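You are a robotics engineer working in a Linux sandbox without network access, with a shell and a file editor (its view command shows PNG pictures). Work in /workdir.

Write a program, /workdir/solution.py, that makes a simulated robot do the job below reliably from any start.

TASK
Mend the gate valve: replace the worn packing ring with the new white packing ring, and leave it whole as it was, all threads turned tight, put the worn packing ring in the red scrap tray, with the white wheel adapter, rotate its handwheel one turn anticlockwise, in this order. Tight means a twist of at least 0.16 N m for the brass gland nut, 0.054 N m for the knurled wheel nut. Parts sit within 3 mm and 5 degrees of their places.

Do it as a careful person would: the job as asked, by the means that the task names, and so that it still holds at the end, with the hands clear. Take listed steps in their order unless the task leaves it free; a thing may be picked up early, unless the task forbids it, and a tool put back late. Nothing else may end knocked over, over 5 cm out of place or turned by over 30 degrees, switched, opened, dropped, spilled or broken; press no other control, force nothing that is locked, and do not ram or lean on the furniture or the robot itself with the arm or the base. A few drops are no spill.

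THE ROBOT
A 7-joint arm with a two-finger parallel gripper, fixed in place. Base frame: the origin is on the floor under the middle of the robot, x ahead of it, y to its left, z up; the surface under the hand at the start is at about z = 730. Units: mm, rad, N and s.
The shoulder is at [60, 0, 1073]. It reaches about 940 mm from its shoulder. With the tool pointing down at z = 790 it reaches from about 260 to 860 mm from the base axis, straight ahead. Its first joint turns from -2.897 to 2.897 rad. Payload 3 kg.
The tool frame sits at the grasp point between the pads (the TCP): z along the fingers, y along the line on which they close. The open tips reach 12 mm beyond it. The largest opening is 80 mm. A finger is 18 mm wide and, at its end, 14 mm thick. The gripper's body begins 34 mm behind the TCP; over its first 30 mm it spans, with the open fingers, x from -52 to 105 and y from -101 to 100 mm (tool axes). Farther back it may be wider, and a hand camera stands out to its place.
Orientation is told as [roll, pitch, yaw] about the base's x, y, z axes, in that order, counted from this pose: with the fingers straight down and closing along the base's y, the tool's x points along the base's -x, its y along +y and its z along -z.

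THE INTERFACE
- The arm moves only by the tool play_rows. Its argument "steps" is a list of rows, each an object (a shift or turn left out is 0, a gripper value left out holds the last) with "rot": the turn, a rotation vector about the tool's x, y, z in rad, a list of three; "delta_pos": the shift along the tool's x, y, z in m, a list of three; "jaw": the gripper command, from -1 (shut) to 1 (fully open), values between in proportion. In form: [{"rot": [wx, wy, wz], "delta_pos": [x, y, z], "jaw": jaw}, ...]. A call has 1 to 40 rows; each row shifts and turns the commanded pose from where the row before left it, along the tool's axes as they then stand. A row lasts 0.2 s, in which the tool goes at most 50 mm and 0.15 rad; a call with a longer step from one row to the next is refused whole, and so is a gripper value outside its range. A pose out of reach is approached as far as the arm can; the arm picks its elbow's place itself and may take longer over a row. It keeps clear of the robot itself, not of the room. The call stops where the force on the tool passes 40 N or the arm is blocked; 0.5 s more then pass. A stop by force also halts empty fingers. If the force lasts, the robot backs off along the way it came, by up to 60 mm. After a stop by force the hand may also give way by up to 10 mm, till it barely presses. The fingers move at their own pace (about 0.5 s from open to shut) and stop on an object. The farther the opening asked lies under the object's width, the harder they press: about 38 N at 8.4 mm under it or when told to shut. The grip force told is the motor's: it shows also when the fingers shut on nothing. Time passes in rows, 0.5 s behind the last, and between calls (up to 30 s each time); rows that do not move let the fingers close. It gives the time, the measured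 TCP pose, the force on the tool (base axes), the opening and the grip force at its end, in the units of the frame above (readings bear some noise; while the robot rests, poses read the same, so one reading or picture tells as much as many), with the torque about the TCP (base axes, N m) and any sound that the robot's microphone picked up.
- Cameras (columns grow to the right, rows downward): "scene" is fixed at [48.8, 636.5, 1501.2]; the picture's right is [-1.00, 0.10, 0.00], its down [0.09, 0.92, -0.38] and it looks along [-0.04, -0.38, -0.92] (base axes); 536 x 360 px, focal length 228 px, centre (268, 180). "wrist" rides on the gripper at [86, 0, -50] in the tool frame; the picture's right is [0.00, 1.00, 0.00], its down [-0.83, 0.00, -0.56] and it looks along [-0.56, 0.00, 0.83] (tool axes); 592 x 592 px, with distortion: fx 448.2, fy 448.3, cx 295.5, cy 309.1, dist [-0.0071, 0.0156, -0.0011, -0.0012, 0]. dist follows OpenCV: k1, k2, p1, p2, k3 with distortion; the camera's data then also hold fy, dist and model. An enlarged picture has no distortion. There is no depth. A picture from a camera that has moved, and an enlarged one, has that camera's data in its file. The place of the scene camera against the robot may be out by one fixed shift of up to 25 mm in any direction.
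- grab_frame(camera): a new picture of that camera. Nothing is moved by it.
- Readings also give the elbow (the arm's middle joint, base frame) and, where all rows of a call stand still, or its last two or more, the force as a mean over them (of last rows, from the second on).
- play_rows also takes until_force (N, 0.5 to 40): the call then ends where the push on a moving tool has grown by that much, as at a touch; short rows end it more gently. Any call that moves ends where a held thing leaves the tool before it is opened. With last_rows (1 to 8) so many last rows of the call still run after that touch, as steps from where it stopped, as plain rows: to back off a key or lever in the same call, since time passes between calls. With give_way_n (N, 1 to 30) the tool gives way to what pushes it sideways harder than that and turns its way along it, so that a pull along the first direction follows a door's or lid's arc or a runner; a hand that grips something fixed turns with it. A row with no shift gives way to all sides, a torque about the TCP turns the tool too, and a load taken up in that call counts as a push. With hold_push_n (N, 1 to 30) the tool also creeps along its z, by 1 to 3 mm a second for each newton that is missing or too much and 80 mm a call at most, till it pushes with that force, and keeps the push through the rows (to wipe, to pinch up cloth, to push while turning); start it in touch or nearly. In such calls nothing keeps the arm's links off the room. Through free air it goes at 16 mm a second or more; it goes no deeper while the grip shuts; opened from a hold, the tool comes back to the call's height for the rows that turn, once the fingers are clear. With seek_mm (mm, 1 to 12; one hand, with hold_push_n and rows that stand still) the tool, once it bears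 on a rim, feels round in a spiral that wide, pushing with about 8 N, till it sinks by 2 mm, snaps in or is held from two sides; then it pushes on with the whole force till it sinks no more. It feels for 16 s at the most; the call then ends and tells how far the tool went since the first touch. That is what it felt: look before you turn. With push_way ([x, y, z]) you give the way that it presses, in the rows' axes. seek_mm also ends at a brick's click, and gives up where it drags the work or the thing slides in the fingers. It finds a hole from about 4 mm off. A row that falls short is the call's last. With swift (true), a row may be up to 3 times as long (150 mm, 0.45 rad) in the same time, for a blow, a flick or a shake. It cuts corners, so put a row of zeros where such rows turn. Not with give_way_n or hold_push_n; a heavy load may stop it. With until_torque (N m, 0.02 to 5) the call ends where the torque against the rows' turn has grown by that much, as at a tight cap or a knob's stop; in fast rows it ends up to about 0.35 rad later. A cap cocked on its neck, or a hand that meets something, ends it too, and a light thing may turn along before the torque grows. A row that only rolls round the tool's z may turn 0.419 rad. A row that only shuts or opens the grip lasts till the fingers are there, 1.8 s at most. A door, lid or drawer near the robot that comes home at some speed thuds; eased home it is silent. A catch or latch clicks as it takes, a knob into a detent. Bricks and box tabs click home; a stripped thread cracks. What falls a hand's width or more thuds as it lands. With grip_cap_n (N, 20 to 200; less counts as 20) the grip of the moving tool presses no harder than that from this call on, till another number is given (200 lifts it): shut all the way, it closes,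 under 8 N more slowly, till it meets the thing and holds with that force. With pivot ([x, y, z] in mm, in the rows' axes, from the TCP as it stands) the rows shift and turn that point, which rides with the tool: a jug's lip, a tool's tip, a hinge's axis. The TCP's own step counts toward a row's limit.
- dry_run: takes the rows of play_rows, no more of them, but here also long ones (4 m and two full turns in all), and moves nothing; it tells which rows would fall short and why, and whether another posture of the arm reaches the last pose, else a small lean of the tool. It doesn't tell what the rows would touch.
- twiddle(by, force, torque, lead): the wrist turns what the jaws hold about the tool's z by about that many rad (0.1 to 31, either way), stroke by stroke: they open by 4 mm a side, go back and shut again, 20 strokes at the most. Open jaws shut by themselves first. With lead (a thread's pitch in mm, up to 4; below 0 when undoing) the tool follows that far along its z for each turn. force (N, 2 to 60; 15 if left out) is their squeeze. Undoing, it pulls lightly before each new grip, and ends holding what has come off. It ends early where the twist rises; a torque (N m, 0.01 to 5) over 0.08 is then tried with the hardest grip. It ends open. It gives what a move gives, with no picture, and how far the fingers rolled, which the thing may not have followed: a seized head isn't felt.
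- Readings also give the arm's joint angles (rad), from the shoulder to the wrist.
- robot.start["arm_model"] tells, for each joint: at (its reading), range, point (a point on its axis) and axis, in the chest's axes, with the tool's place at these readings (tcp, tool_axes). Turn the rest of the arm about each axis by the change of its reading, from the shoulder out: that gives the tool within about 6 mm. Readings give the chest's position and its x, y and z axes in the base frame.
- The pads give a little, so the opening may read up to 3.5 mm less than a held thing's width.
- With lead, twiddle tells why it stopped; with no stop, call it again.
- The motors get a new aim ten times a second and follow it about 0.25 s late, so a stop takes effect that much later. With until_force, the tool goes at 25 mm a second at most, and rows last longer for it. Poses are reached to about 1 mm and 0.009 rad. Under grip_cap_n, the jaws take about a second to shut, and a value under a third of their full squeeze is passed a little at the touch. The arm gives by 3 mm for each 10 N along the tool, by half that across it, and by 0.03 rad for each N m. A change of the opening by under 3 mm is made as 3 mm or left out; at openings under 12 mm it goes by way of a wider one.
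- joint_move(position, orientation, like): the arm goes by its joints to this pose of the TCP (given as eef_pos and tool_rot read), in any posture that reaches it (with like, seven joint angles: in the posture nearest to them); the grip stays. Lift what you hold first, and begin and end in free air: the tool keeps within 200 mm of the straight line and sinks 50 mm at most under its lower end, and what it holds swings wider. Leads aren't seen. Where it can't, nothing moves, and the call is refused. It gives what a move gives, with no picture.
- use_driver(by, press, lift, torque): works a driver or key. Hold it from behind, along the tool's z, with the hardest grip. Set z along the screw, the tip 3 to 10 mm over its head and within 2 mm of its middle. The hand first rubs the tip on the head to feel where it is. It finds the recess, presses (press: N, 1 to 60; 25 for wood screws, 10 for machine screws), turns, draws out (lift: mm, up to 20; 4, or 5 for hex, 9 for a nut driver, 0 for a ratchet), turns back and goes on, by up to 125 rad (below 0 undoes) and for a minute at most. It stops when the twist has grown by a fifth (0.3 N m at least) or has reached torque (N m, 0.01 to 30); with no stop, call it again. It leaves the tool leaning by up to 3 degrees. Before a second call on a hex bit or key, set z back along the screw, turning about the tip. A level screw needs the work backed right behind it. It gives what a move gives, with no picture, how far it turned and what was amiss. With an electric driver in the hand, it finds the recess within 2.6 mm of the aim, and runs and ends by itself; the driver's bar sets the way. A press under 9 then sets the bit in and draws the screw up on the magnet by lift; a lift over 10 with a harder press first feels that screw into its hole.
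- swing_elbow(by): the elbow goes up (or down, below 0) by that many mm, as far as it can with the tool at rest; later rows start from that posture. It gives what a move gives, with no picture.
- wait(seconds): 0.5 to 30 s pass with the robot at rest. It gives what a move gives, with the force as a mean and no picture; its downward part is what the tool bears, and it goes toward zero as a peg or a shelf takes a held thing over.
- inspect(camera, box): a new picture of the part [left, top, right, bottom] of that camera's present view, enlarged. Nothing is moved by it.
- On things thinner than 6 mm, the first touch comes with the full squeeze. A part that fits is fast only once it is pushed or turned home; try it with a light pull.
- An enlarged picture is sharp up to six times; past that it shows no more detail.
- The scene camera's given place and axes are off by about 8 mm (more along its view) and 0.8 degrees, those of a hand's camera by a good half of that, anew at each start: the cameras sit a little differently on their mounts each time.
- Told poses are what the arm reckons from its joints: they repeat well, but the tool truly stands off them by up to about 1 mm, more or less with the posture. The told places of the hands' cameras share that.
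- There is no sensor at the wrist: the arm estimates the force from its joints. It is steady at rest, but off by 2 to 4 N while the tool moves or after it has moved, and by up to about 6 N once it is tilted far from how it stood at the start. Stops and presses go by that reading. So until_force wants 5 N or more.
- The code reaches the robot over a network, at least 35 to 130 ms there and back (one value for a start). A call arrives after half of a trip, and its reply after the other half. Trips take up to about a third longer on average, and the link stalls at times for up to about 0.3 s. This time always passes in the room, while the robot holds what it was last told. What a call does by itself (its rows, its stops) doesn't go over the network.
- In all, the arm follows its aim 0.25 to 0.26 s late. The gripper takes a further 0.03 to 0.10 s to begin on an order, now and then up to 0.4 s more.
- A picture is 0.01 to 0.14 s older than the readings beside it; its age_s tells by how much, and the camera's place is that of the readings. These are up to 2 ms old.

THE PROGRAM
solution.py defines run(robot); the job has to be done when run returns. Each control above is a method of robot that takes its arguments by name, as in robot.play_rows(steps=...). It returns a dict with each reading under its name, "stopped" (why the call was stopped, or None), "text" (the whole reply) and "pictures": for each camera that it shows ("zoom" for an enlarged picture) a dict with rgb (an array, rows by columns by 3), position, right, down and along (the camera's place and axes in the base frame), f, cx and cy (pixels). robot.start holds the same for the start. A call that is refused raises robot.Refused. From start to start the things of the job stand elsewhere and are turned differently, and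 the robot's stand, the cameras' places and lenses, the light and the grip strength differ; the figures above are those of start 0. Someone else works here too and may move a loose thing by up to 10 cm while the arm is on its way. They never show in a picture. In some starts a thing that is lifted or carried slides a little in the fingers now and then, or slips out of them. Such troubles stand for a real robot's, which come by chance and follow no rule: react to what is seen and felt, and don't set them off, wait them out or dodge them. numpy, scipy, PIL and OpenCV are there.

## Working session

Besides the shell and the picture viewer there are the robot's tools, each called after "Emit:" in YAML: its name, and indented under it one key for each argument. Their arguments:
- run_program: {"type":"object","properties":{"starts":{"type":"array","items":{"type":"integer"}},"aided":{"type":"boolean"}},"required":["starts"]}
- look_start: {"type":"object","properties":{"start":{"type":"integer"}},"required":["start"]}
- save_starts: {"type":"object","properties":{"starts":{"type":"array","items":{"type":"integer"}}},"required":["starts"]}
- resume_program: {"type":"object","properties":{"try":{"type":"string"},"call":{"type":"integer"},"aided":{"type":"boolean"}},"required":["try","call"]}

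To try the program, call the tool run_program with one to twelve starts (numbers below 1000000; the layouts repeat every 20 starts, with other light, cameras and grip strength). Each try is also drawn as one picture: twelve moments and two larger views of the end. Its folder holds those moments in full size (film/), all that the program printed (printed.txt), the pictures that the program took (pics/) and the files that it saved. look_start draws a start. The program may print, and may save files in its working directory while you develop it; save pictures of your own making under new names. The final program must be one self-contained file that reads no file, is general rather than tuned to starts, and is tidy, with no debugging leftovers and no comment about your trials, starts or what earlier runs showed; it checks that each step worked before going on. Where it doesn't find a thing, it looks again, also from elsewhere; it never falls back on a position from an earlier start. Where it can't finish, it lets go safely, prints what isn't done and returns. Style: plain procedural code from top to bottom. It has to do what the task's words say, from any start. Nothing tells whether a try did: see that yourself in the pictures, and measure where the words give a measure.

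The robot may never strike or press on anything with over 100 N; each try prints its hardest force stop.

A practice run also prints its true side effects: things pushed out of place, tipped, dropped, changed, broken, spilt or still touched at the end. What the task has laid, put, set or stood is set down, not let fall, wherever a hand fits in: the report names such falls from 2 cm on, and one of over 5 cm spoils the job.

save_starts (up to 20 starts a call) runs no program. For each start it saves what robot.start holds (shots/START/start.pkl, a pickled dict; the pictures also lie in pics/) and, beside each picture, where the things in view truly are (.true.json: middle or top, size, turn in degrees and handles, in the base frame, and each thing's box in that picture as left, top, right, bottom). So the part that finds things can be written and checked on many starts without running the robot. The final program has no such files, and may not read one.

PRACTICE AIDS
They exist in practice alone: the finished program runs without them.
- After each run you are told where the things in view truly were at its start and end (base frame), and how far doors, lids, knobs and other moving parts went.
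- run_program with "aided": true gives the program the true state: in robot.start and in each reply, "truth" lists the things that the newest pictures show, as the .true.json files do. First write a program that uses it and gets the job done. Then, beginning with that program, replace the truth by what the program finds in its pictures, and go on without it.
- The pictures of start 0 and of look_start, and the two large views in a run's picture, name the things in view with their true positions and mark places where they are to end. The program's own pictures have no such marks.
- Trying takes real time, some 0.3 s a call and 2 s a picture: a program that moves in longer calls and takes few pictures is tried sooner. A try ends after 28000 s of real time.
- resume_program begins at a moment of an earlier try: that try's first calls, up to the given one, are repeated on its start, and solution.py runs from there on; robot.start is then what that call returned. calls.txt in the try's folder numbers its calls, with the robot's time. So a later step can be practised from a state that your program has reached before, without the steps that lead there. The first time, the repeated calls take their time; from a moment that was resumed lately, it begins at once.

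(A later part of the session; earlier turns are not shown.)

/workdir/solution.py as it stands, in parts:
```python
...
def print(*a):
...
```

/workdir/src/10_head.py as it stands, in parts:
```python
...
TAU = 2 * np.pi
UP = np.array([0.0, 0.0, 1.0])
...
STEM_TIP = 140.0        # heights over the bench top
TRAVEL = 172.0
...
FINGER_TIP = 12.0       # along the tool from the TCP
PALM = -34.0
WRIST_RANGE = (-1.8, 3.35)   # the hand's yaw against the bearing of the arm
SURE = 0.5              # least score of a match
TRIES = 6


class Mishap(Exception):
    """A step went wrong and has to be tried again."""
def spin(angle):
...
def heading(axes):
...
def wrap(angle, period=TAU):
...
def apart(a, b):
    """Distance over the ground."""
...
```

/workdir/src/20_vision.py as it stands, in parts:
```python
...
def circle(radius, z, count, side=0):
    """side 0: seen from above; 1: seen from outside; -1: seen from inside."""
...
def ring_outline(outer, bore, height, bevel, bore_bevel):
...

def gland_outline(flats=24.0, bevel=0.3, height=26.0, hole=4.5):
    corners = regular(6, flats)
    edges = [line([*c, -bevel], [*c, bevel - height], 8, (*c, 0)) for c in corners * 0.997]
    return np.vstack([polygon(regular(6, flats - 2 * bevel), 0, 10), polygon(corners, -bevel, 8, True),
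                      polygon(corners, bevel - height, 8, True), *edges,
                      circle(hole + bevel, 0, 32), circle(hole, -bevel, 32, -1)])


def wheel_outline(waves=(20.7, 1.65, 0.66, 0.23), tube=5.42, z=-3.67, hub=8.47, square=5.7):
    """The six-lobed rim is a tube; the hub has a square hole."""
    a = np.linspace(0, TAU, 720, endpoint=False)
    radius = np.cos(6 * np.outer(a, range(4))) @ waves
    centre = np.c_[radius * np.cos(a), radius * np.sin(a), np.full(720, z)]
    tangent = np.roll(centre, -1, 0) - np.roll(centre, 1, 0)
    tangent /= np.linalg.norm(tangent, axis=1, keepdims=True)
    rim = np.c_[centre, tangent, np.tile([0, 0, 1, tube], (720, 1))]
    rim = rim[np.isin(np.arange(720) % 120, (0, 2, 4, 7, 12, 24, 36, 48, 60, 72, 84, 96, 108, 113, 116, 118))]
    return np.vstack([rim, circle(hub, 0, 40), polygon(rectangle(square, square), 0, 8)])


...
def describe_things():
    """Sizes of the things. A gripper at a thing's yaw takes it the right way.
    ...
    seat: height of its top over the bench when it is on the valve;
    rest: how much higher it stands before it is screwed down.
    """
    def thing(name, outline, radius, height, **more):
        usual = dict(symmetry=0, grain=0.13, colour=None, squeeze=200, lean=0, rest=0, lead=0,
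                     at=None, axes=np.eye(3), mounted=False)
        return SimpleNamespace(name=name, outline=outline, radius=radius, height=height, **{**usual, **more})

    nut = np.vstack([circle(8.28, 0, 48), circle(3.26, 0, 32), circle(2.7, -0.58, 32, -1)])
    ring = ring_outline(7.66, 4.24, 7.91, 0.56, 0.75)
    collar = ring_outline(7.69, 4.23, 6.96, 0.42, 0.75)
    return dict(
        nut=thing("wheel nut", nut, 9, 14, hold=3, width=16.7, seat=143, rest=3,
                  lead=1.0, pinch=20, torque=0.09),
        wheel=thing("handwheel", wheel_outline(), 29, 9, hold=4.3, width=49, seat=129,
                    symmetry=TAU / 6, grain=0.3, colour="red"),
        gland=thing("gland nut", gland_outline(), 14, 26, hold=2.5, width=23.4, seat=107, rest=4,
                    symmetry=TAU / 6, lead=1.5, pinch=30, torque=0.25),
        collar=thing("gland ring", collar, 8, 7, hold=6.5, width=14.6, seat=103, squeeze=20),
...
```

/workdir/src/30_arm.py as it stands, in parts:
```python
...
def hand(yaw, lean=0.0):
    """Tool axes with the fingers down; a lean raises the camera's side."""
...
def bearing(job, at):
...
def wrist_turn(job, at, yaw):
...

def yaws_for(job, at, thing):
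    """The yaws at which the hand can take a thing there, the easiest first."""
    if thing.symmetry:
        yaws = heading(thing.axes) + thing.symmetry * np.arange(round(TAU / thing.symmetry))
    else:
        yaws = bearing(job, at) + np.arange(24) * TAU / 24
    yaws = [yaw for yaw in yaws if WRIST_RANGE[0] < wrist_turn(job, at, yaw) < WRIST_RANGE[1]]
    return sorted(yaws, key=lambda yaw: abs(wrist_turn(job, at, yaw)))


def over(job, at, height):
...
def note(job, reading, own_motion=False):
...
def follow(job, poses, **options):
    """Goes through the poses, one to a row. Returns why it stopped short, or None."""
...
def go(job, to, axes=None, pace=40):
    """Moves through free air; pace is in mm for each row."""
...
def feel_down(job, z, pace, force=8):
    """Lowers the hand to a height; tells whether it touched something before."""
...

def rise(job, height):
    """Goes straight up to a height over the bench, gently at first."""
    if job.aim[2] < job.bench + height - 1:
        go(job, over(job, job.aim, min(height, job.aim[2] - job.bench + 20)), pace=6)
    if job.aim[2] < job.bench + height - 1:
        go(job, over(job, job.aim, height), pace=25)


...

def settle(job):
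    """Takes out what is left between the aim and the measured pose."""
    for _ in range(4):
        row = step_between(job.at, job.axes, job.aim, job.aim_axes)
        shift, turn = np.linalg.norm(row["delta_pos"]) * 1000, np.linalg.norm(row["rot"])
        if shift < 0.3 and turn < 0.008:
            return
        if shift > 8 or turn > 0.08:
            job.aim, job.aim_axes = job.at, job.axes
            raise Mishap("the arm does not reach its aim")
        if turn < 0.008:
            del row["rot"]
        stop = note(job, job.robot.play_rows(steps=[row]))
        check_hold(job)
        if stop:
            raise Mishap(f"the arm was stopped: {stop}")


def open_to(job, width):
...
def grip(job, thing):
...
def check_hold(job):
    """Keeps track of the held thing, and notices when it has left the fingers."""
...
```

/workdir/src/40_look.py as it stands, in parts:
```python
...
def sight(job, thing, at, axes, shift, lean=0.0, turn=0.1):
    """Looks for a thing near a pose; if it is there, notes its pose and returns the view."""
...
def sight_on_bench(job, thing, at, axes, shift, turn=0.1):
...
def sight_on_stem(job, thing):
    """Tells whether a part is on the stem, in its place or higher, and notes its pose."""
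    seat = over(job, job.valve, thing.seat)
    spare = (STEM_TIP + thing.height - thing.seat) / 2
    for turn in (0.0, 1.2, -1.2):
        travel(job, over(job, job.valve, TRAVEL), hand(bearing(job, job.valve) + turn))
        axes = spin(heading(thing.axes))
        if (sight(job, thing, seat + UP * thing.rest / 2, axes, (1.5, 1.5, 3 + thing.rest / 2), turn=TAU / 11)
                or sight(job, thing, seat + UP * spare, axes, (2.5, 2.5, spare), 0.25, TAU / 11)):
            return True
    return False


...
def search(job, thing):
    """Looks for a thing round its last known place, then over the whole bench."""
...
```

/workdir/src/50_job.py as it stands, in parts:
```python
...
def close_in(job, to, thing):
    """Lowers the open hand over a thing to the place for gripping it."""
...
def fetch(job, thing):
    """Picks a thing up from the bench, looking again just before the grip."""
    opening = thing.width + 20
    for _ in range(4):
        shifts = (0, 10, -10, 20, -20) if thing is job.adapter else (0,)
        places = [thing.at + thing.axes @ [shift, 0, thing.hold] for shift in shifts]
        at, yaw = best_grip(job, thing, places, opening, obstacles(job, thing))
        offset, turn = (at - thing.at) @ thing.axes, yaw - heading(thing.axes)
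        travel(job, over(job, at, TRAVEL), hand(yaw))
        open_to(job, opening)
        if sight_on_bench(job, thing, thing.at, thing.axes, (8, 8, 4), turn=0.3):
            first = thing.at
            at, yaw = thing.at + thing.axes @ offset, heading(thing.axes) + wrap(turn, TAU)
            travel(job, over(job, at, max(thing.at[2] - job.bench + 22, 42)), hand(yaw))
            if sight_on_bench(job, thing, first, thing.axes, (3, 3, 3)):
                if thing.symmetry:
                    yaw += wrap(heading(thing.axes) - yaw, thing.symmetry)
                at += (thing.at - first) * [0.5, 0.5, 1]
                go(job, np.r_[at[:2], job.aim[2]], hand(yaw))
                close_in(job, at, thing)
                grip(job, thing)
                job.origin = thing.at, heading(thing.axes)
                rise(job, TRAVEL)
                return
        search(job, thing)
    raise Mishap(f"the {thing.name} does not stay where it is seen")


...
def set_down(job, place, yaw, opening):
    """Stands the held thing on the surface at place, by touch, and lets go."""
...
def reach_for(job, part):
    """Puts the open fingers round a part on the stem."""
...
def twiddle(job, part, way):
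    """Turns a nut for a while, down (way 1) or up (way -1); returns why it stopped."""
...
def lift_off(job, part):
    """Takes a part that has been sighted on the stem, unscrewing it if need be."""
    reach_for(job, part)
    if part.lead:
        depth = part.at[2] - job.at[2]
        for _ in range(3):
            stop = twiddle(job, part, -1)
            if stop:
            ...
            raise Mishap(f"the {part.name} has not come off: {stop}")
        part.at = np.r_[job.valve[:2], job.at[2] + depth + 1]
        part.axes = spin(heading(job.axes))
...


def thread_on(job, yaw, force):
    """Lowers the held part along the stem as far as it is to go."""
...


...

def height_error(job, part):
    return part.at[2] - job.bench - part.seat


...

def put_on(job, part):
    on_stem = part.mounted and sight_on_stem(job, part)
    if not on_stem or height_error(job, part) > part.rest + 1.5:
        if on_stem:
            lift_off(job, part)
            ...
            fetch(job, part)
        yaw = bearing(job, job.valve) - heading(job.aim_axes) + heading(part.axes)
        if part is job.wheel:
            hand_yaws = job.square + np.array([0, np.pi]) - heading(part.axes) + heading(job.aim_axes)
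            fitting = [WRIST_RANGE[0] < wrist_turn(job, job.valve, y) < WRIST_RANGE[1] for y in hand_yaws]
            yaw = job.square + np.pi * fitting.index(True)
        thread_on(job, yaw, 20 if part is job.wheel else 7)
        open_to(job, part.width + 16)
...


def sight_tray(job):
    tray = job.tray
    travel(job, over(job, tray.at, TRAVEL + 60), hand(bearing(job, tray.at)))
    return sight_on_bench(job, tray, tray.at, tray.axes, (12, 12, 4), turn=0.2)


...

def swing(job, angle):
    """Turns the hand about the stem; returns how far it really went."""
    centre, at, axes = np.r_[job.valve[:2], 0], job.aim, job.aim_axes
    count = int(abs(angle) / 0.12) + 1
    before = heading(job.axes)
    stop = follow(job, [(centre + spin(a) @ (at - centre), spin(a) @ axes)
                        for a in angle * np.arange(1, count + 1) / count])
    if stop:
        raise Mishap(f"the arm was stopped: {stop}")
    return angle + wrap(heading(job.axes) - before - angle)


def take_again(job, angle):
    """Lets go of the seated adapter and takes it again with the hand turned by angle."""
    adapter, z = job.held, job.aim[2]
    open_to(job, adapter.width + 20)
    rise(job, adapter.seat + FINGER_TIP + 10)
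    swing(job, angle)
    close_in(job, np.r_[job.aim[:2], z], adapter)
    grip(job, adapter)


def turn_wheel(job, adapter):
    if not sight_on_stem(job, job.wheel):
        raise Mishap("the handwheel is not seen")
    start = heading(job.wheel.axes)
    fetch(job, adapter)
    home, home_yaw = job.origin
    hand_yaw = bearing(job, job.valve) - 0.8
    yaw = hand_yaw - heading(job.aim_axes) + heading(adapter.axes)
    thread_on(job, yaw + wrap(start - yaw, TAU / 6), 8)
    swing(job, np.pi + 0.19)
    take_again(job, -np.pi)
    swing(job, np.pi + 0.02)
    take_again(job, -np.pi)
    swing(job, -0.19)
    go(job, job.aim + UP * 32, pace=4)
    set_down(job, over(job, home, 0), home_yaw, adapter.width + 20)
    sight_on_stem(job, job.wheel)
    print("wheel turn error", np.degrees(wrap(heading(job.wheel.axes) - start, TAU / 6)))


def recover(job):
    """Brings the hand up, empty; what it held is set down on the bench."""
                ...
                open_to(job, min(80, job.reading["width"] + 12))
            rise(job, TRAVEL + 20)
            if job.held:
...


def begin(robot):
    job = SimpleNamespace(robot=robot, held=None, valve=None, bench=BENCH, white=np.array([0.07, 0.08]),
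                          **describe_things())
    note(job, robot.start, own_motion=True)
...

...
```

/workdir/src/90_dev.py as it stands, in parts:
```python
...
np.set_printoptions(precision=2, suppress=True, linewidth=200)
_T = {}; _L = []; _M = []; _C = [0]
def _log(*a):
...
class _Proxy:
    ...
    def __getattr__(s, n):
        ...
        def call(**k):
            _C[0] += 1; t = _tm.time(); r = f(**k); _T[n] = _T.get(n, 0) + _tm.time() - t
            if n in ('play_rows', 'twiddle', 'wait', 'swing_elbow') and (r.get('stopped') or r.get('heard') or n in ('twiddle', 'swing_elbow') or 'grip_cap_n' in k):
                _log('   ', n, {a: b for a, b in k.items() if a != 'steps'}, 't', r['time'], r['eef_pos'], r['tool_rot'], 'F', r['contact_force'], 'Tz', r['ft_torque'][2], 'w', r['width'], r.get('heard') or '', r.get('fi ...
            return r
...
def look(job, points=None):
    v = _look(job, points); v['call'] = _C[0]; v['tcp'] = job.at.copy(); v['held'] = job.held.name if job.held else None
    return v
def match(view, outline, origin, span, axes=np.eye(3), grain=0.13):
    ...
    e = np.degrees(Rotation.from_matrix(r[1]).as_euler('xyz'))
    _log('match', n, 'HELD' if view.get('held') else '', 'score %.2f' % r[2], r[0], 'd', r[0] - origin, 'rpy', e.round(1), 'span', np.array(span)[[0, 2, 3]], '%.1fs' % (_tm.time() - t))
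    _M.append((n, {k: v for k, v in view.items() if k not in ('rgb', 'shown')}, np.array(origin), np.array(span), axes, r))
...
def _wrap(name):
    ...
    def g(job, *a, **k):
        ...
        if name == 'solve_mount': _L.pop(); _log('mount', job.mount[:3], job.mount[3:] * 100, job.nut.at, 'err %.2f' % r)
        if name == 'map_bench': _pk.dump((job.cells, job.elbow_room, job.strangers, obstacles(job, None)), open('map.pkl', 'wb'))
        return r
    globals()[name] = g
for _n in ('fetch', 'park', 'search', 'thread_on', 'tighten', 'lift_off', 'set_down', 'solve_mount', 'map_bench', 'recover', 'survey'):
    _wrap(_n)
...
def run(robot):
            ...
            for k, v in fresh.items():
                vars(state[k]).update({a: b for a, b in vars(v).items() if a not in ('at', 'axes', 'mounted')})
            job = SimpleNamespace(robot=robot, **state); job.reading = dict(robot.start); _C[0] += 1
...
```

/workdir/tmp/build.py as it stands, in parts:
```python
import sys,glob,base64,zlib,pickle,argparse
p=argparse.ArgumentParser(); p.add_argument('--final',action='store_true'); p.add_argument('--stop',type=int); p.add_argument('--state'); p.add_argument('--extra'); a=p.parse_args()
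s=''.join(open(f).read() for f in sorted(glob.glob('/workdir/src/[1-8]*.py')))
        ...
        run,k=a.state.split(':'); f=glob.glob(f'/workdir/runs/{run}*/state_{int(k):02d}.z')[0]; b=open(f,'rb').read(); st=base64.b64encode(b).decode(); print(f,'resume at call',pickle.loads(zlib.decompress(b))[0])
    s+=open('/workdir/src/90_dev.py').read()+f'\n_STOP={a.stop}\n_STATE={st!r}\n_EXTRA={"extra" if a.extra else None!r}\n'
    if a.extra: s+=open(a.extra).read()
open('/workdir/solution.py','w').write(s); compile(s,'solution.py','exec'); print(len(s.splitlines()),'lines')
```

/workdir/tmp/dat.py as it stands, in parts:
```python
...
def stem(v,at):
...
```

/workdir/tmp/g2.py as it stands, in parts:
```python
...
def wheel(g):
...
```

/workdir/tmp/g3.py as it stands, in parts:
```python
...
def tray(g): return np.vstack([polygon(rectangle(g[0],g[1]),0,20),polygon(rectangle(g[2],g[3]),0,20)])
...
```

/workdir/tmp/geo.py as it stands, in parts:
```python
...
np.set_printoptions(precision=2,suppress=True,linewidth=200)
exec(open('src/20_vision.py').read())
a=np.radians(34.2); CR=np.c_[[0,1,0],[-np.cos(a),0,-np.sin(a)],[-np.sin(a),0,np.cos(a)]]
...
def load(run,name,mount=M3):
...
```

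```bash
cd /workdir && python3 - <<'EOF'
import re
def sub(f,a,b,n=1):
    s=open(f).read(); assert s.count(a)>=1,(f,a); assert n==0 or s.count(a)==n,(f,a,s.count(a)); open(f,'w').write(s.replace(a,b))
V='src/20_vision.py'
sub(V,'flats=24.0, bevel=0.3, height=26.0, hole=4.5','flats=23.78, bevel=0.1, height=26.1, hole=4.58')
sub(V,'waves=(20.7, 1.65, 0.66, 0.23), tube=5.42, z=-3.67, hub=8.47, square=5.7','waves=(21.39, 1.72, 0.66, 0.23), tube=5.05, z=-3.59, hub=8.51, square=5.85')
sub(V,'circle(8.28, 0, 48), circle(3.26, 0, 32), circle(2.7, -0.58, 32, -1)','circle(8.32, 0, 48), circle(3.27, 0, 32), circle(2.74, -0.54, 32, -1)')
sub(V,'ring_outline(7.66, 4.24, 7.91, 0.56, 0.75)','ring_outline(7.74, 4.3, 7.96, 0.55, 0.76)')
sub(V,'ring_outline(7.69, 4.23, 6.96, 0.42, 0.75)','ring_outline(7.81, 4.3, 7.03, 0.42, 0.76)')
A='src/30_arm.py'
s=open(A).read()
i=s.index('def rise('); j=s.index('def settle(')
s=s[:i]+'''def travel_height(job):
    """The height over the bench at which the hand and its load pass over the valve."""
    hanging = job.held.height + job.held.hold - FINGER_TIP if job.held else 0
    return TRAVEL + max(0, hanging - 15) + 35 * job.adapter.mounted


def rise(job):
    """Goes straight up to the height for travel, gently at first."""
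    top = job.bench + travel_height(job)
    for z, pace in ((min(top, job.aim[2] + 20), 6), (top, 25)):
        if job.aim[2] < z - 1:
            go(job, np.r_[job.aim[:2], z], pace=pace)


def travel(job, to, axes):
    """Goes up, across and down, so as to pass over the valve."""
    if apart(job.aim, to) > 15:
        rise(job)
        go(job, over(job, to, max(travel_height(job), to[2] - job.bench)), axes, pace=30 if job.held else 45)
    if np.linalg.norm(to - job.aim) > 0.01 or not np.allclose(axes, job.aim_axes):
        go(job, to, axes, pace=25)
    raise_elbow(job)


def hover(job, at, yaw, higher=0):
    travel(job, over(job, at, travel_height(job) + higher), hand(yaw))


def raise_elbow(job):
    """Long turns of the wrist make the elbow wander sideways; this brings it back."""
    if abs((job.reading["elbow"] - job.shoulder) @ spin(bearing(job, job.at))[:, 1]) > 70:
        note(job, job.robot.swing_elbow(by=300))
        check_hold(job)


'''+s[j:]
open(A,'w').write(s)
K='src/40_look.py'
sub(K,'''        travel(job, over(job, job.valve, TRAVEL), hand(bearing(job, job.valve) + turn))
        axes = spin(heading(thing.axes))
        if (sight(job, thing, seat + UP * thing.rest / 2, axes, (1.5, 1.5, 3 + thing.rest / 2), turn=TAU / 11)
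                or sight(job, thing, seat + UP * spare, axes, (2.5, 2.5, spare), 0.25, TAU / 11)):
            return True
''','''        hover(job, job.valve, bearing(job, job.valve) + turn)
        axes, doubt = spin(heading(thing.axes)), 0.55 * thing.symmetry
        view = (sight(job, thing, seat + UP * thing.rest / 2, axes, (1.5, 1.5, 3 + thing.rest / 2), turn=doubt)
                or sight(job, thing, seat + UP * spare, axes, (2.5, 2.5, spare), 0.25, doubt))
        if view:
            ray = thing.at - view["at"]
            thing.at = view["at"] + ray * ((seat - view["at"])[:2] @ ray[:2]) / (ray[:2] @ ray[:2])
            return True
''')
J='src/50_job.py'
sub(J,'rise(job, TRAVEL)','rise(job)',0)
sub(J,'travel(job, over(job, at, TRAVEL), hand(yaw))','hover(job, at, yaw)')
sub(J,'travel(job, over(job, tray.at, TRAVEL + 60), hand(bearing(job, tray.at)))','hover(job, tray.at, bearing(job, tray.at), higher=60)')
sub(J,'rise(job, TRAVEL + 20)','rise(job)')
sub(J,'job.at[2] + depth + 1]','job.at[2] + depth - 1.5]')
sub(J,'''                job.origin = thing.at, heading(thing.axes)
''','''                thing.home = thing.home or (over(job, thing.at, 0), heading(thing.axes))
''')
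sub(V,'at=None, axes=np.eye(3), mounted=False)','at=None, axes=np.eye(3), mounted=False, home=None)')
s=open(J).read()
i=s.index('def thread_on('); j=s.index('def height_error(')
s=s[:i]+'''def pick_up(job, thing):
    """Takes a thing from the stem or from the bench, wherever it is."""
    if thing.mounted and sight_on_stem(job, thing):
        return lift_off(job, thing)
    if thing.mounted:
        search(job, thing)
    fetch(job, thing)


def thread_on(job, yaw, force):
    """Lowers the held part along the stem as far as it is to go, feeling for the way where it catches."""
    part = job.held
    clear = max(STEM_TIP, job.nut.seat * job.nut.mounted) + 4 + part.height
    push = 7 if part is job.wheel else 1.5 if part.lead else 0
    for _ in range(3):
        present(job, over(job, job.valve, clear), yaw)
        above = job.aim[2]
        goal = max(above - clear + part.seat + part.rest, job.bench + STEM_TIP + PALM + 3.5)
        if not feel_down(job, goal + 3, pace=2):
            feel_down(job, goal - push, pace=0.8, force=force)
        for _ in range(2):
            if job.at[2] > goal + 1.8:
                note(job, job.robot.play_rows(steps=[{}] * 3, hold_push_n=force, seek_mm=2.5), own_motion=True)
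                check_hold(job)
        if job.at[2] < goal + 1.8:
            return
        go(job, np.r_[job.aim[:2], above], pace=4)
    raise Mishap(f"the {part.name} does not go onto the stem")


def tighten(job, part):
    for _ in range(4):
        reach_for(job, part)
        stop = twiddle(job, part, 1)
        open_to(job, part.width + 20)
        rise(job)
        if not sight_on_stem(job, part):
            raise Mishap(f"the {part.name} is no longer seen on the stem")
        if "torque asked for" in stop:
            return
    raise Mishap(f"the {part.name} does not get tight")


'''+s[j:]
i=s.index('def put_on('); j=s.index('        yaw = bearing(job, job.valve) - heading(job.aim_axes)')
s=s[:i]+'''def put_on(job, part):
    if not (part.mounted and sight_on_stem(job, part)) or height_error(job, part) > part.rest + 1.5:
        pick_up(job, part)
'''+s[j:]
i=s.index('def swing('); j=s.index('def recover(')
s=s[:i]+'''def swing(job, angle):
    """Turns the hand about the stem."""
    centre, at, axes = np.r_[job.valve[:2], 0], job.aim, job.aim_axes
    count = int(abs(angle) / 0.12) + 1
    stop = follow(job, [(centre + spin(a) @ (at - centre), spin(a) @ axes)
                        for a in angle * np.arange(1, count + 1) / count])
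    if stop:
        raise Mishap(f"the arm was stopped: {stop}")


def stroke(job, angle):
    """Drives the handwheel round with the seated adapter, and keeps count of its turn."""
    before = heading(job.axes)
    try:
        swing(job, angle)
    finally:
        went = wrap(heading(job.axes) - before - angle / 2) + angle / 2
        job.turned += went


def take_again(job, angle):
    """Lets go of the seated adapter and takes it again with the hand turned by angle."""
    adapter, z = job.held, job.aim[2]
    open_to(job, adapter.width + 20)
    adapter.mounted = True
    rise(job)
    swing(job, angle)
    close_in(job, np.r_[job.aim[:2], z], adapter)
    grip(job, adapter)
    adapter.mounted = False


def turn_missing(job):
    """What is left of the one turn, going by the count and by how the wheel's lobes are seen to stand."""
    if not sight_on_stem(job, job.wheel):
        raise Mishap("the handwheel is not seen")
    if job.shut is None:
        job.shut = heading(job.wheel.axes)
    job.turned += wrap(heading(job.wheel.axes) - job.shut - job.turned, TAU / 6)
    return TAU - job.turned


def put_back(job, thing):
    place, yaw = thing.home
    if not within_range(job, place, yaw - heading(thing.axes) + heading(job.aim_axes)):
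        yaw += thing.symmetry
    set_down(job, place, yaw, thing.width + 20)
    if not sight_on_bench(job, thing, thing.at, thing.axes, (8, 8, 4), turn=0.3):
        raise Mishap(f"the {thing.name} is not seen where it was put")


def turn_wheel(job, adapter):
    if adapter.home and (adapter.mounted or apart(adapter.at, adapter.home[0]) > 15):
        pick_up(job, adapter)
        put_back(job, adapter)
    missing = turn_missing(job)
    if abs(missing) < TURN_TOLERANCE:
        return
    way = np.sign(missing)
    pick_up(job, adapter)
    yaw = bearing(job, job.valve) + np.mean(WRIST_RANGE) - way * 1.6 - heading(job.aim_axes) + heading(adapter.axes)
    thread_on(job, yaw + wrap(heading(job.wheel.axes) - yaw, TAU / 6), 8)
    swing(job, way * PLAY)
    while abs(TAU - job.turned) > 2:
        stroke(job, way * min(abs(TAU - job.turned), np.pi))
        take_again(job, -way * np.pi)
    stroke(job, TAU - job.turned)
    swing(job, -way * PLAY)
    go(job, job.aim + UP * 32, pace=4)
    put_back(job, adapter)
    if abs(turn_missing(job)) > TURN_TOLERANCE:
        raise Mishap("the handwheel has not gone round by just one turn")


'''+s[j:]
s=s.replace('''            fitting = [WRIST_RANGE[0] < wrist_turn(job, job.valve, y) < WRIST_RANGE[1] for y in hand_yaws]
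            yaw = job.square + np.pi * fitting.index(True)
''','').replace('''            hand_yaws = job.square + np.array([0, np.pi]) - heading(part.axes) + heading(job.aim_axes)
''','''            fits = within_range(job, job.valve, job.square - heading(part.axes) + heading(job.aim_axes))
            yaw = job.square if fits else job.square + np.pi
''').replace('''                          **describe_things())''','''                          shut=None, turned=0.0, **describe_things())''')
open(J,'w').write(s)
sub(A,'''def yaws_for(job, at, thing):''','''def within_range(job, at, yaw):
    return WRIST_RANGE[0] < wrist_turn(job, at, yaw) < WRIST_RANGE[1]


def yaws_for(job, at, thing):''')
sub(A,'''    yaws = [yaw for yaw in yaws if WRIST_RANGE[0] < wrist_turn(job, at, yaw) < WRIST_RANGE[1]]
''','''    yaws = [yaw for yaw in yaws if within_range(job, at, yaw)]
''')
sub('src/10_head.py','''TRIES = 6
''','''PLAY = 0.19             # the adapter's free turn on the handwheel, either way
TURN_TOLERANCE = 0.12
TRIES = 6
''')
D='src/90_dev.py'
sub(D,"if a not in ('at', 'axes', 'mounted')})","if a not in ('at', 'axes', 'mounted', 'home') or a not in vars(state[k])})")
sub(D,"or 'grip_cap_n' in k):","or 'grip_cap_n' in k or 'seek_mm' in k):")
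sub(D,"'stop:', r['stopped'])","'stop:', (r['stopped'] or '')[:(60 if 'changed by' in (r['stopped'] or '') else 250)], r['text'][-300:] if 'seek_mm' in k else '')")
sub(D,"'recover', 'survey')","'recover', 'survey', 'stroke', 'put_back', 'turn_missing')")
sub(D,"        if name == 'map_bench'","        if name == 'turn_missing': _log('missing deg', np.degrees(r))\n        if name == 'map_bench'")
sub('tmp/build.py',"p.add_argument('--extra');","p.add_argument('--extra'); p.add_argument('--patch');")
sub('tmp/build.py',"    if a.extra: s+=open(a.extra).read()\n","    if a.extra: s+=open(a.extra).read()\n    if a.patch: s+=open(a.patch).read()\n")
EOF
cat > tmp/p1.py <<'EOF'

_present = present
def present(job, top, yaw):
    if abs(job.robot.start['eef_pos'][1] + 133) < 3 and apart(top, job.valve) < 3 and not hasattr(job.held, 'offset_done'):
        job.held.offset_done = True; top = top + [1.1, 1.1, 0]; _log('OFFSET')
    return _present(job, top, yaw)
EOF
python3 tmp/build.py --patch tmp/p1.py && python3 -m pyflakes solution.py 2>/dev/null | head; sed -n '/^def put_on/,/^def sight_tray/p' solution.py
```

```text
1297 lines
def put_on(job, part):
    if not (part.mounted and sight_on_stem(job, part)) or height_error(job, part) > part.rest + 1.5:
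        pick_up(job, part)
        yaw = bearing(job, job.valve) - heading(job.aim_axes) + heading(part.axes)
        if part is job.wheel:
            fits = within_range(job, job.valve, job.square - heading(part.axes) + heading(job.aim_axes))
            yaw = job.square if fits else job.square + np.pi
        thread_on(job, yaw, 20 if part is job.wheel else 7)
        open_to(job, part.width + 16)
        part.mounted = True
        rise(job)
        if not sight_on_stem(job, part) or height_error(job, part) > part.rest + 1.5:
            raise Mishap(f"the {part.name} does not sit in its place")
    if part.lead:
        tighten(job, part)
        if height_error(job, part) > 1.2:
            lift_off(job, part)
            raise Mishap(f"the {part.name} jammed before it was home")


def sight_tray(job):
```

```bash
cd /workdir && python3 - <<'EOF'
import json,glob
N={}
for f in glob.glob('runs/018*/pics/*.true.json')+glob.glob('runs/01[0-5]*/pics/*.true.json')+glob.glob('shots/3/pics/*.true.json'):
    for t in json.load(open(f))['things']: N[t['name']]=t
for k,v in N.items(): print(v)
EOF
ls runs/018*/pics | head -5; grep -n "truth" runs/015*/solution.py | head
```

```text
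{'name': 'white packing ring', 'centre': [465.0, 250.0, 748.0], 'size': [15.0, 15.0, 8.0], 'yaw': -90.0, 'tilt': 0, 'foot_top_z': [744.0, 752.0], 'box': [311, 325, 317, 333]}
{'name': 'brass gland nut', 'centre': [445.0, -20.0, 824.0], 'size': [24.0, 28.0, 26.0], 'yaw': -90.0, 'tilt': 0, 'foot_top_z': [811.0, 837.0], 'box': [372, 252, 383, 263]}
{'name': 'red practice handwheel', 'centre': [445.0, -20.0, 855.0], 'size': [58.0, 52.0, 10.0], 'yaw': -90.0, 'tilt': 0, 'foot_top_z': [850.0, 861.0], 'box': [369, 241, 390, 256]}
{'name': 'knurled wheel nut', 'centre': [445.0, -20.0, 866.0], 'size': [18.0, 17.0, 14.0], 'yaw': -90.0, 'tilt': 0, 'foot_top_z': [859.0, 873.0], 'box': [377, 241, 384, 248]}
{'name': 'red scrap tray', 'centre': [617.0, 48.0, 743.0], 'size': [110.0, 90.0, 26.0], 'yaw': 130.0, 'tilt': 0, 'foot_top_z': [730.0, 756.0], 'box': [300, 244, 329, 274]}
{'name': 'white wheel adapter', 'centre': [583.0, -197.0, 760.0], 'size': [72.0, 72.0, 60.0], 'yaw': -97.0, 'tilt': 0, 'foot_top_z': [730.0, 790.0], 'box': [349, 218, 369, 240]}
{'name': 'brass valve stem', 'centre': [445.0, -20.0, 839.0], 'moves': 'turns', 'axis': [0.0, 0.0, 1.0], 'pivot': [445.0, -20.0, 850.0], 'now': -0.0, 'shut_open': [0.0, 1440.0]}
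{'name': 'leaflet', 'centre': [816.0, -53.0, 863.0], 'size': [420.0, 193.0, 265.0], 'yaw': -90.0, 'tilt': 0, 'foot_top_z': [730.0, 995.0], 'box': [234, 147, 337, 261]}
000_scene.json
000_scene.png
000_wrist.json
000_wrist.png
002_wrist.json
29:def truth(r,names=None):
30:    for t in r.get('truth',[]):
41:    print('     ',{k:v for k,v in r.items() if k not in('text','time','eef_pos','tool_rot','contact_force','ft_torque','width','grip_force','elbow','chest position','chest axes','truth','pictures','stopped','arm_model')})
75:    r=turn_to(robot,0,[520,-20,1000]); r=snap(robot); truth(r,['stem','wheel','nut'])
76:    r=move(robot,[530,-20,920]); r=snap(robot); truth(r,['stem'])
77:    r=move(robot,[*V,900]); r=snap(robot); truth(r,['stem'])
78:    r=move(robot,[400,-20,860],down(0,-0.6));r=snap(robot); truth(r,['stem'])
```

```bash
cd /workdir && python3 - <<'EOF'
def sub(f,a,b,n=1):
    s=open(f).read(); assert s.count(a)>=1,(f,a); assert n==0 or s.count(a)==n,(f,a,s.count(a)); open(f,'w').write(s.replace(a,b))
D='src/90_dev.py'
sub(D,"r = f(**k); _T[n] = _T.get(n, 0) + _tm.time() - t\n","r = f(**k); _T[n] = _T.get(n, 0) + _tm.time() - t\n            if n in ('inspect', 'grab_frame'): _TR[:] = r.get('truth') or []\n")
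sub(D,"_T = {}; _L = []","_TR = []; _KEY = dict(nut='knurled', wheel='handwheel', gland='gland nut', collar='gland ring', worn='worn', new='white packing', adapter='adapter', tray='tray')\n_T = {}; _L = []")
sub(D,"'%.1fs' % (_tm.time() - t))","'%.1fs' % (_tm.time() - t), *[('TRUE', x['centre'][:2], x.get('foot_top_z'), x.get('yaw'), x.get('tilt')) for x in _TR if _KEY.get(n, '?') in x['name'] and 'centre' in x], *[('STEM', x['now']) for x in _TR if 'now' in x and n == 'wheel'])")
sub(D,"v['tcp'] = job.at.copy();","v['tcp'] = job.at.copy(); v['truth'] = list(_TR);")
EOF
python3 tmp/build.py --patch tmp/p1.py
```

```text
1299 lines
```

Emit:
run_program:
  starts: [3,2,8,16]
  aided: true

```text
start 3: the program ran to its end; ended at 1070 s after 614 calls; force stops 0; side effects: none; picture: runs/019_start3/film.png
truly, at the start (base frame, mm): white packing ring middle [465.0, 250.0, 748.0], turned -90.0 degrees; brass gland nut middle [445.0, -20.0, 824.0], turned -90.0 degrees; red practice handwheel middle [445.0, -20.0, 855.0], turned -90.0 degrees; knurled wheel nut middle [445.0, -20.0, 866.0], turned -90.0 degrees; red scrap tray top [617.0, 48.0, 734.0], turned 130.0 degrees; white wheel adapter middle [583.0, -197.0, 760.0], turned -97.0 degrees; brass valve stem middle [445.0, -20.0, 839.0], turned to -0.0 degrees (shut 0.0, open 1440.0); red scrap tray middle [617.0, 48.0, 743.0], turned 130.0 degrees; leaflet middle [816.0, -53.0, 863.0], turned -90.0 degrees
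truly, at the end (base frame, mm): brass gland nut middle [445.0, -20.0, 824.0], turned -110.0 degrees; red practice handwheel middle [445.0, -20.0, 855.0], turned -91.0 degrees; knurled wheel nut middle [445.0, -20.0, 866.0], turned -115.0 degrees; worn packing ring middle [617.0, 47.0, 738.0], turned 161.0 degrees; red scrap tray top [617.0, 48.0, 734.0], turned 130.0 degrees; white wheel adapter middle [583.0, -197.0, 760.0], turned -97.0 degrees; brass valve stem middle [445.0, -20.0, 839.0], turned to 360.0 degrees (shut 0.0, open 1440.0); red scrap tray middle [617.0, 48.0, 743.0], turned 130.0 degrees; leaflet middle [816.0, -53.0, 863.0], turned -90.0 degrees
truly, parts that move: brass valve stem turns from 0 (shut) to 1440 (open) degrees: -0 at the start, -0 to 360 on the way, 360 at the end; blue kit box inner wall turns from 90 (shut) to 0 (open) degrees: 0 at the start, 0 to 0 on the way, 0 at the end; blue kit box wall top turns from 90 (shut) to 0 (open) degrees: 0 at the start, 0 to 0 on the way, 0 at the end; blue kit box right front ear turns from 90 (shut) to 0 (open) degrees: 0 at the start, 0 to 0 on the way, 0 at the end; blue kit box front wall turns from 90 (shut) to 0 (open) degrees: -0 at the start, -0 to -0 on the way, -0 at the end
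Trouble with 'turn the handwheel': the wheel adapter slipped out of the fingers.
DONE sim 1069.9 calls 614 real 1509

start 2: the program ran to its end; ended at 274 s after 381 calls; force stops 0; side effects: none; picture: runs/019_start2/film.png
truly, at the start (base frame, mm): white packing ring middle [187.0, 753.0, 748.0], turned -45.0 degrees; brass gland nut middle [364.0, 548.0, 824.0], turned -45.0 degrees; red practice handwheel middle [364.0, 548.0, 855.0], turned -45.0 degrees; knurled wheel nut middle [364.0, 548.0, 866.0], turned -45.0 degrees; red scrap tray top [155.0, 586.0, 734.0], turned 147.0 degrees; white wheel adapter middle [597.0, 516.0, 760.0], turned 27.0 degrees; brass valve stem middle [364.0, 548.0, 839.0], turned to -0.0 degrees (shut 0.0, open 1440.0)
truly, at the end (base frame, mm): white packing ring middle [187.0, 753.0, 748.0], turned -45.0 degrees; brass gland nut middle [364.0, 548.0, 824.0], turned -45.0 degrees; red practice handwheel middle [364.0, 548.0, 855.0], turned -45.0 degrees; knurled wheel nut middle [364.0, 548.0, 866.0], turned -45.0 degrees; red scrap tray top [155.0, 586.0, 734.0], turned 147.0 degrees; white wheel adapter middle [597.0, 516.0, 760.0], turned 27.0 degrees
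truly, parts that move: brass valve stem turns from 0 (shut) to 1440 (open) degrees: -0 at the start, -0 to -0 on the way, -0 at the end
Trouble with 'find the valve and the things': the valve is nowhere to be seen.
Trouble with 'find the valve and the things': the valve is nowhere to be seen.
Trouble with 'find the valve and the things': the valve is nowhere to be seen.
Trouble with 'find the valve and the things': the valve is nowhere to be seen.
Trouble with 'find the valve and the things': the valve is nowhere to be seen.
Trouble with 'find the valve and the things': the valve is nowhere to be seen.
NOT DONE find the valve and the things sim 273.9 calls 381 real 641

start 8: the program ran to its end; ended at 1042 s after 581 calls; force stops 0; side effects: none; picture: runs/019_start8/film.png
truly, at the start (base frame, mm): white packing ring middle [187.0, 612.0, 748.0], turned -45.0 degrees; red practice handwheel middle [364.0, 407.0, 855.0], turned -45.0 degrees; knurled wheel nut middle [364.0, 407.0, 866.0], turned -45.0 degrees; red scrap tray top [393.0, 606.0, 734.0], turned -10.0 degrees; white wheel adapter middle [534.0, 508.0, 760.0], turned 17.0 degrees
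truly, at the end (base frame, mm): brass gland nut middle [364.0, 407.0, 824.0], turned 125.0 degrees; red practice handwheel middle [364.0, 407.0, 856.0], turned -10.0 degrees; knurled wheel nut middle [364.0, 407.0, 867.0], turned 177.0 degrees; worn packing ring middle [393.0, 606.0, 738.0], turned -157.0 degrees; red scrap tray top [393.0, 606.0, 734.0], turned -10.0 degrees; white wheel adapter middle [534.0, 508.0, 760.0], turned 17.0 degrees; brass valve stem middle [364.0, 407.0, 839.0], turned to 387.9 degrees (shut 0.0, open 1440.0); red scrap tray middle [393.0, 606.0, 743.0], turned -10.0 degrees; leaflet middle [632.0, 661.0, 863.0], turned -48.0 degrees
truly, parts that move: brass valve stem turns from 0 (shut) to 1440 (open) degrees: -0 at the start, -0 to 387.9 on the way, 387.9 at the end; blue kit box inner wall turns from 90 (shut) to 0 (open) degrees: 0 at the start, 0 to 0 on the way, 0 at the end; blue kit box front wall turns from 90 (shut) to 0 (open) degrees: -0 at the start, -0 to -0 on the way, -0 at the end; blue kit box right front ear turns from 90 (shut) to 0 (open) degrees: 0 at the start, 0 to 0 on the way, 0 at the end
DONE sim 1041.5 calls 581 real 1452

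start 16: the program ran to its end; ended at 968 s after 543 calls; force stops 0; side effects: none; picture: runs/019_start16/film.png
truly, at the start (base frame, mm): brass gland nut middle [258.0, 513.0, 824.0], turned -45.0 degrees; red practice handwheel middle [258.0, 513.0, 855.0], turned -45.0 degrees; knurled wheel nut middle [258.0, 513.0, 866.0], turned -45.0 degrees; red scrap tray top [209.0, 806.0, 734.0], turned 68.0 degrees; white wheel adapter middle [329.0, 586.0, 760.0], turned -75.0 degrees
truly, at the end (base frame, mm): red practice handwheel middle [258.0, 513.0, 855.0], turned -45.0 degrees; knurled wheel nut middle [258.0, 513.0, 866.0], turned 141.0 degrees; worn packing ring middle [426.0, 182.0, 734.0], turned -114.0 degrees; red scrap tray top [209.0, 806.0, 734.0], turned 68.0 degrees; white wheel adapter middle [329.0, 586.0, 760.0], turned -75.0 degrees; yellow ring carton middle [689.0, 110.0, 739.0], turned 35.0 degrees; blue kit box inner wall middle [775.0, 52.0, 731.0], turned to 0.0 degrees (shut 90.0, open 0.0); blue kit box wall top middle [791.0, 36.0, 731.0], turned to 0.0 degrees (shut 90.0, open 0.0)
truly, parts that move: brass valve stem turns from 0 (shut) to 1440 (open) degrees: -0 at the start, -0 to 0.1 on the way, 0 at the end; blue kit box inner wall turns from 90 (shut) to 0 (open) degrees: 0 at the start, 0 to 0 on the way, 0 at the end; blue kit box wall top turns from 90 (shut) to 0 (open) degrees: 0 at the start, 0 to 0 on the way, 0 at the end
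Trouble with 'put the worn packing ring in the scrap tray': the arm does not reach its aim.
Trouble with 'put the worn packing ring in the scrap tray': the arm does not reach its aim.
Trouble with 'put the worn packing ring in the scrap tray': the arm does not reach its aim.
Trouble with 'put the worn packing ring in the scrap tray': the arm does not reach its aim.
Trouble with 'put the worn packing ring in the scrap tray': the arm does not reach its aim.
Trouble with 'put the worn packing ring in the scrap tray': the arm does not reach its aim.
NOT DONE put the worn packing ring in the scrap tray sim 968.0 calls 543 real 1354
```

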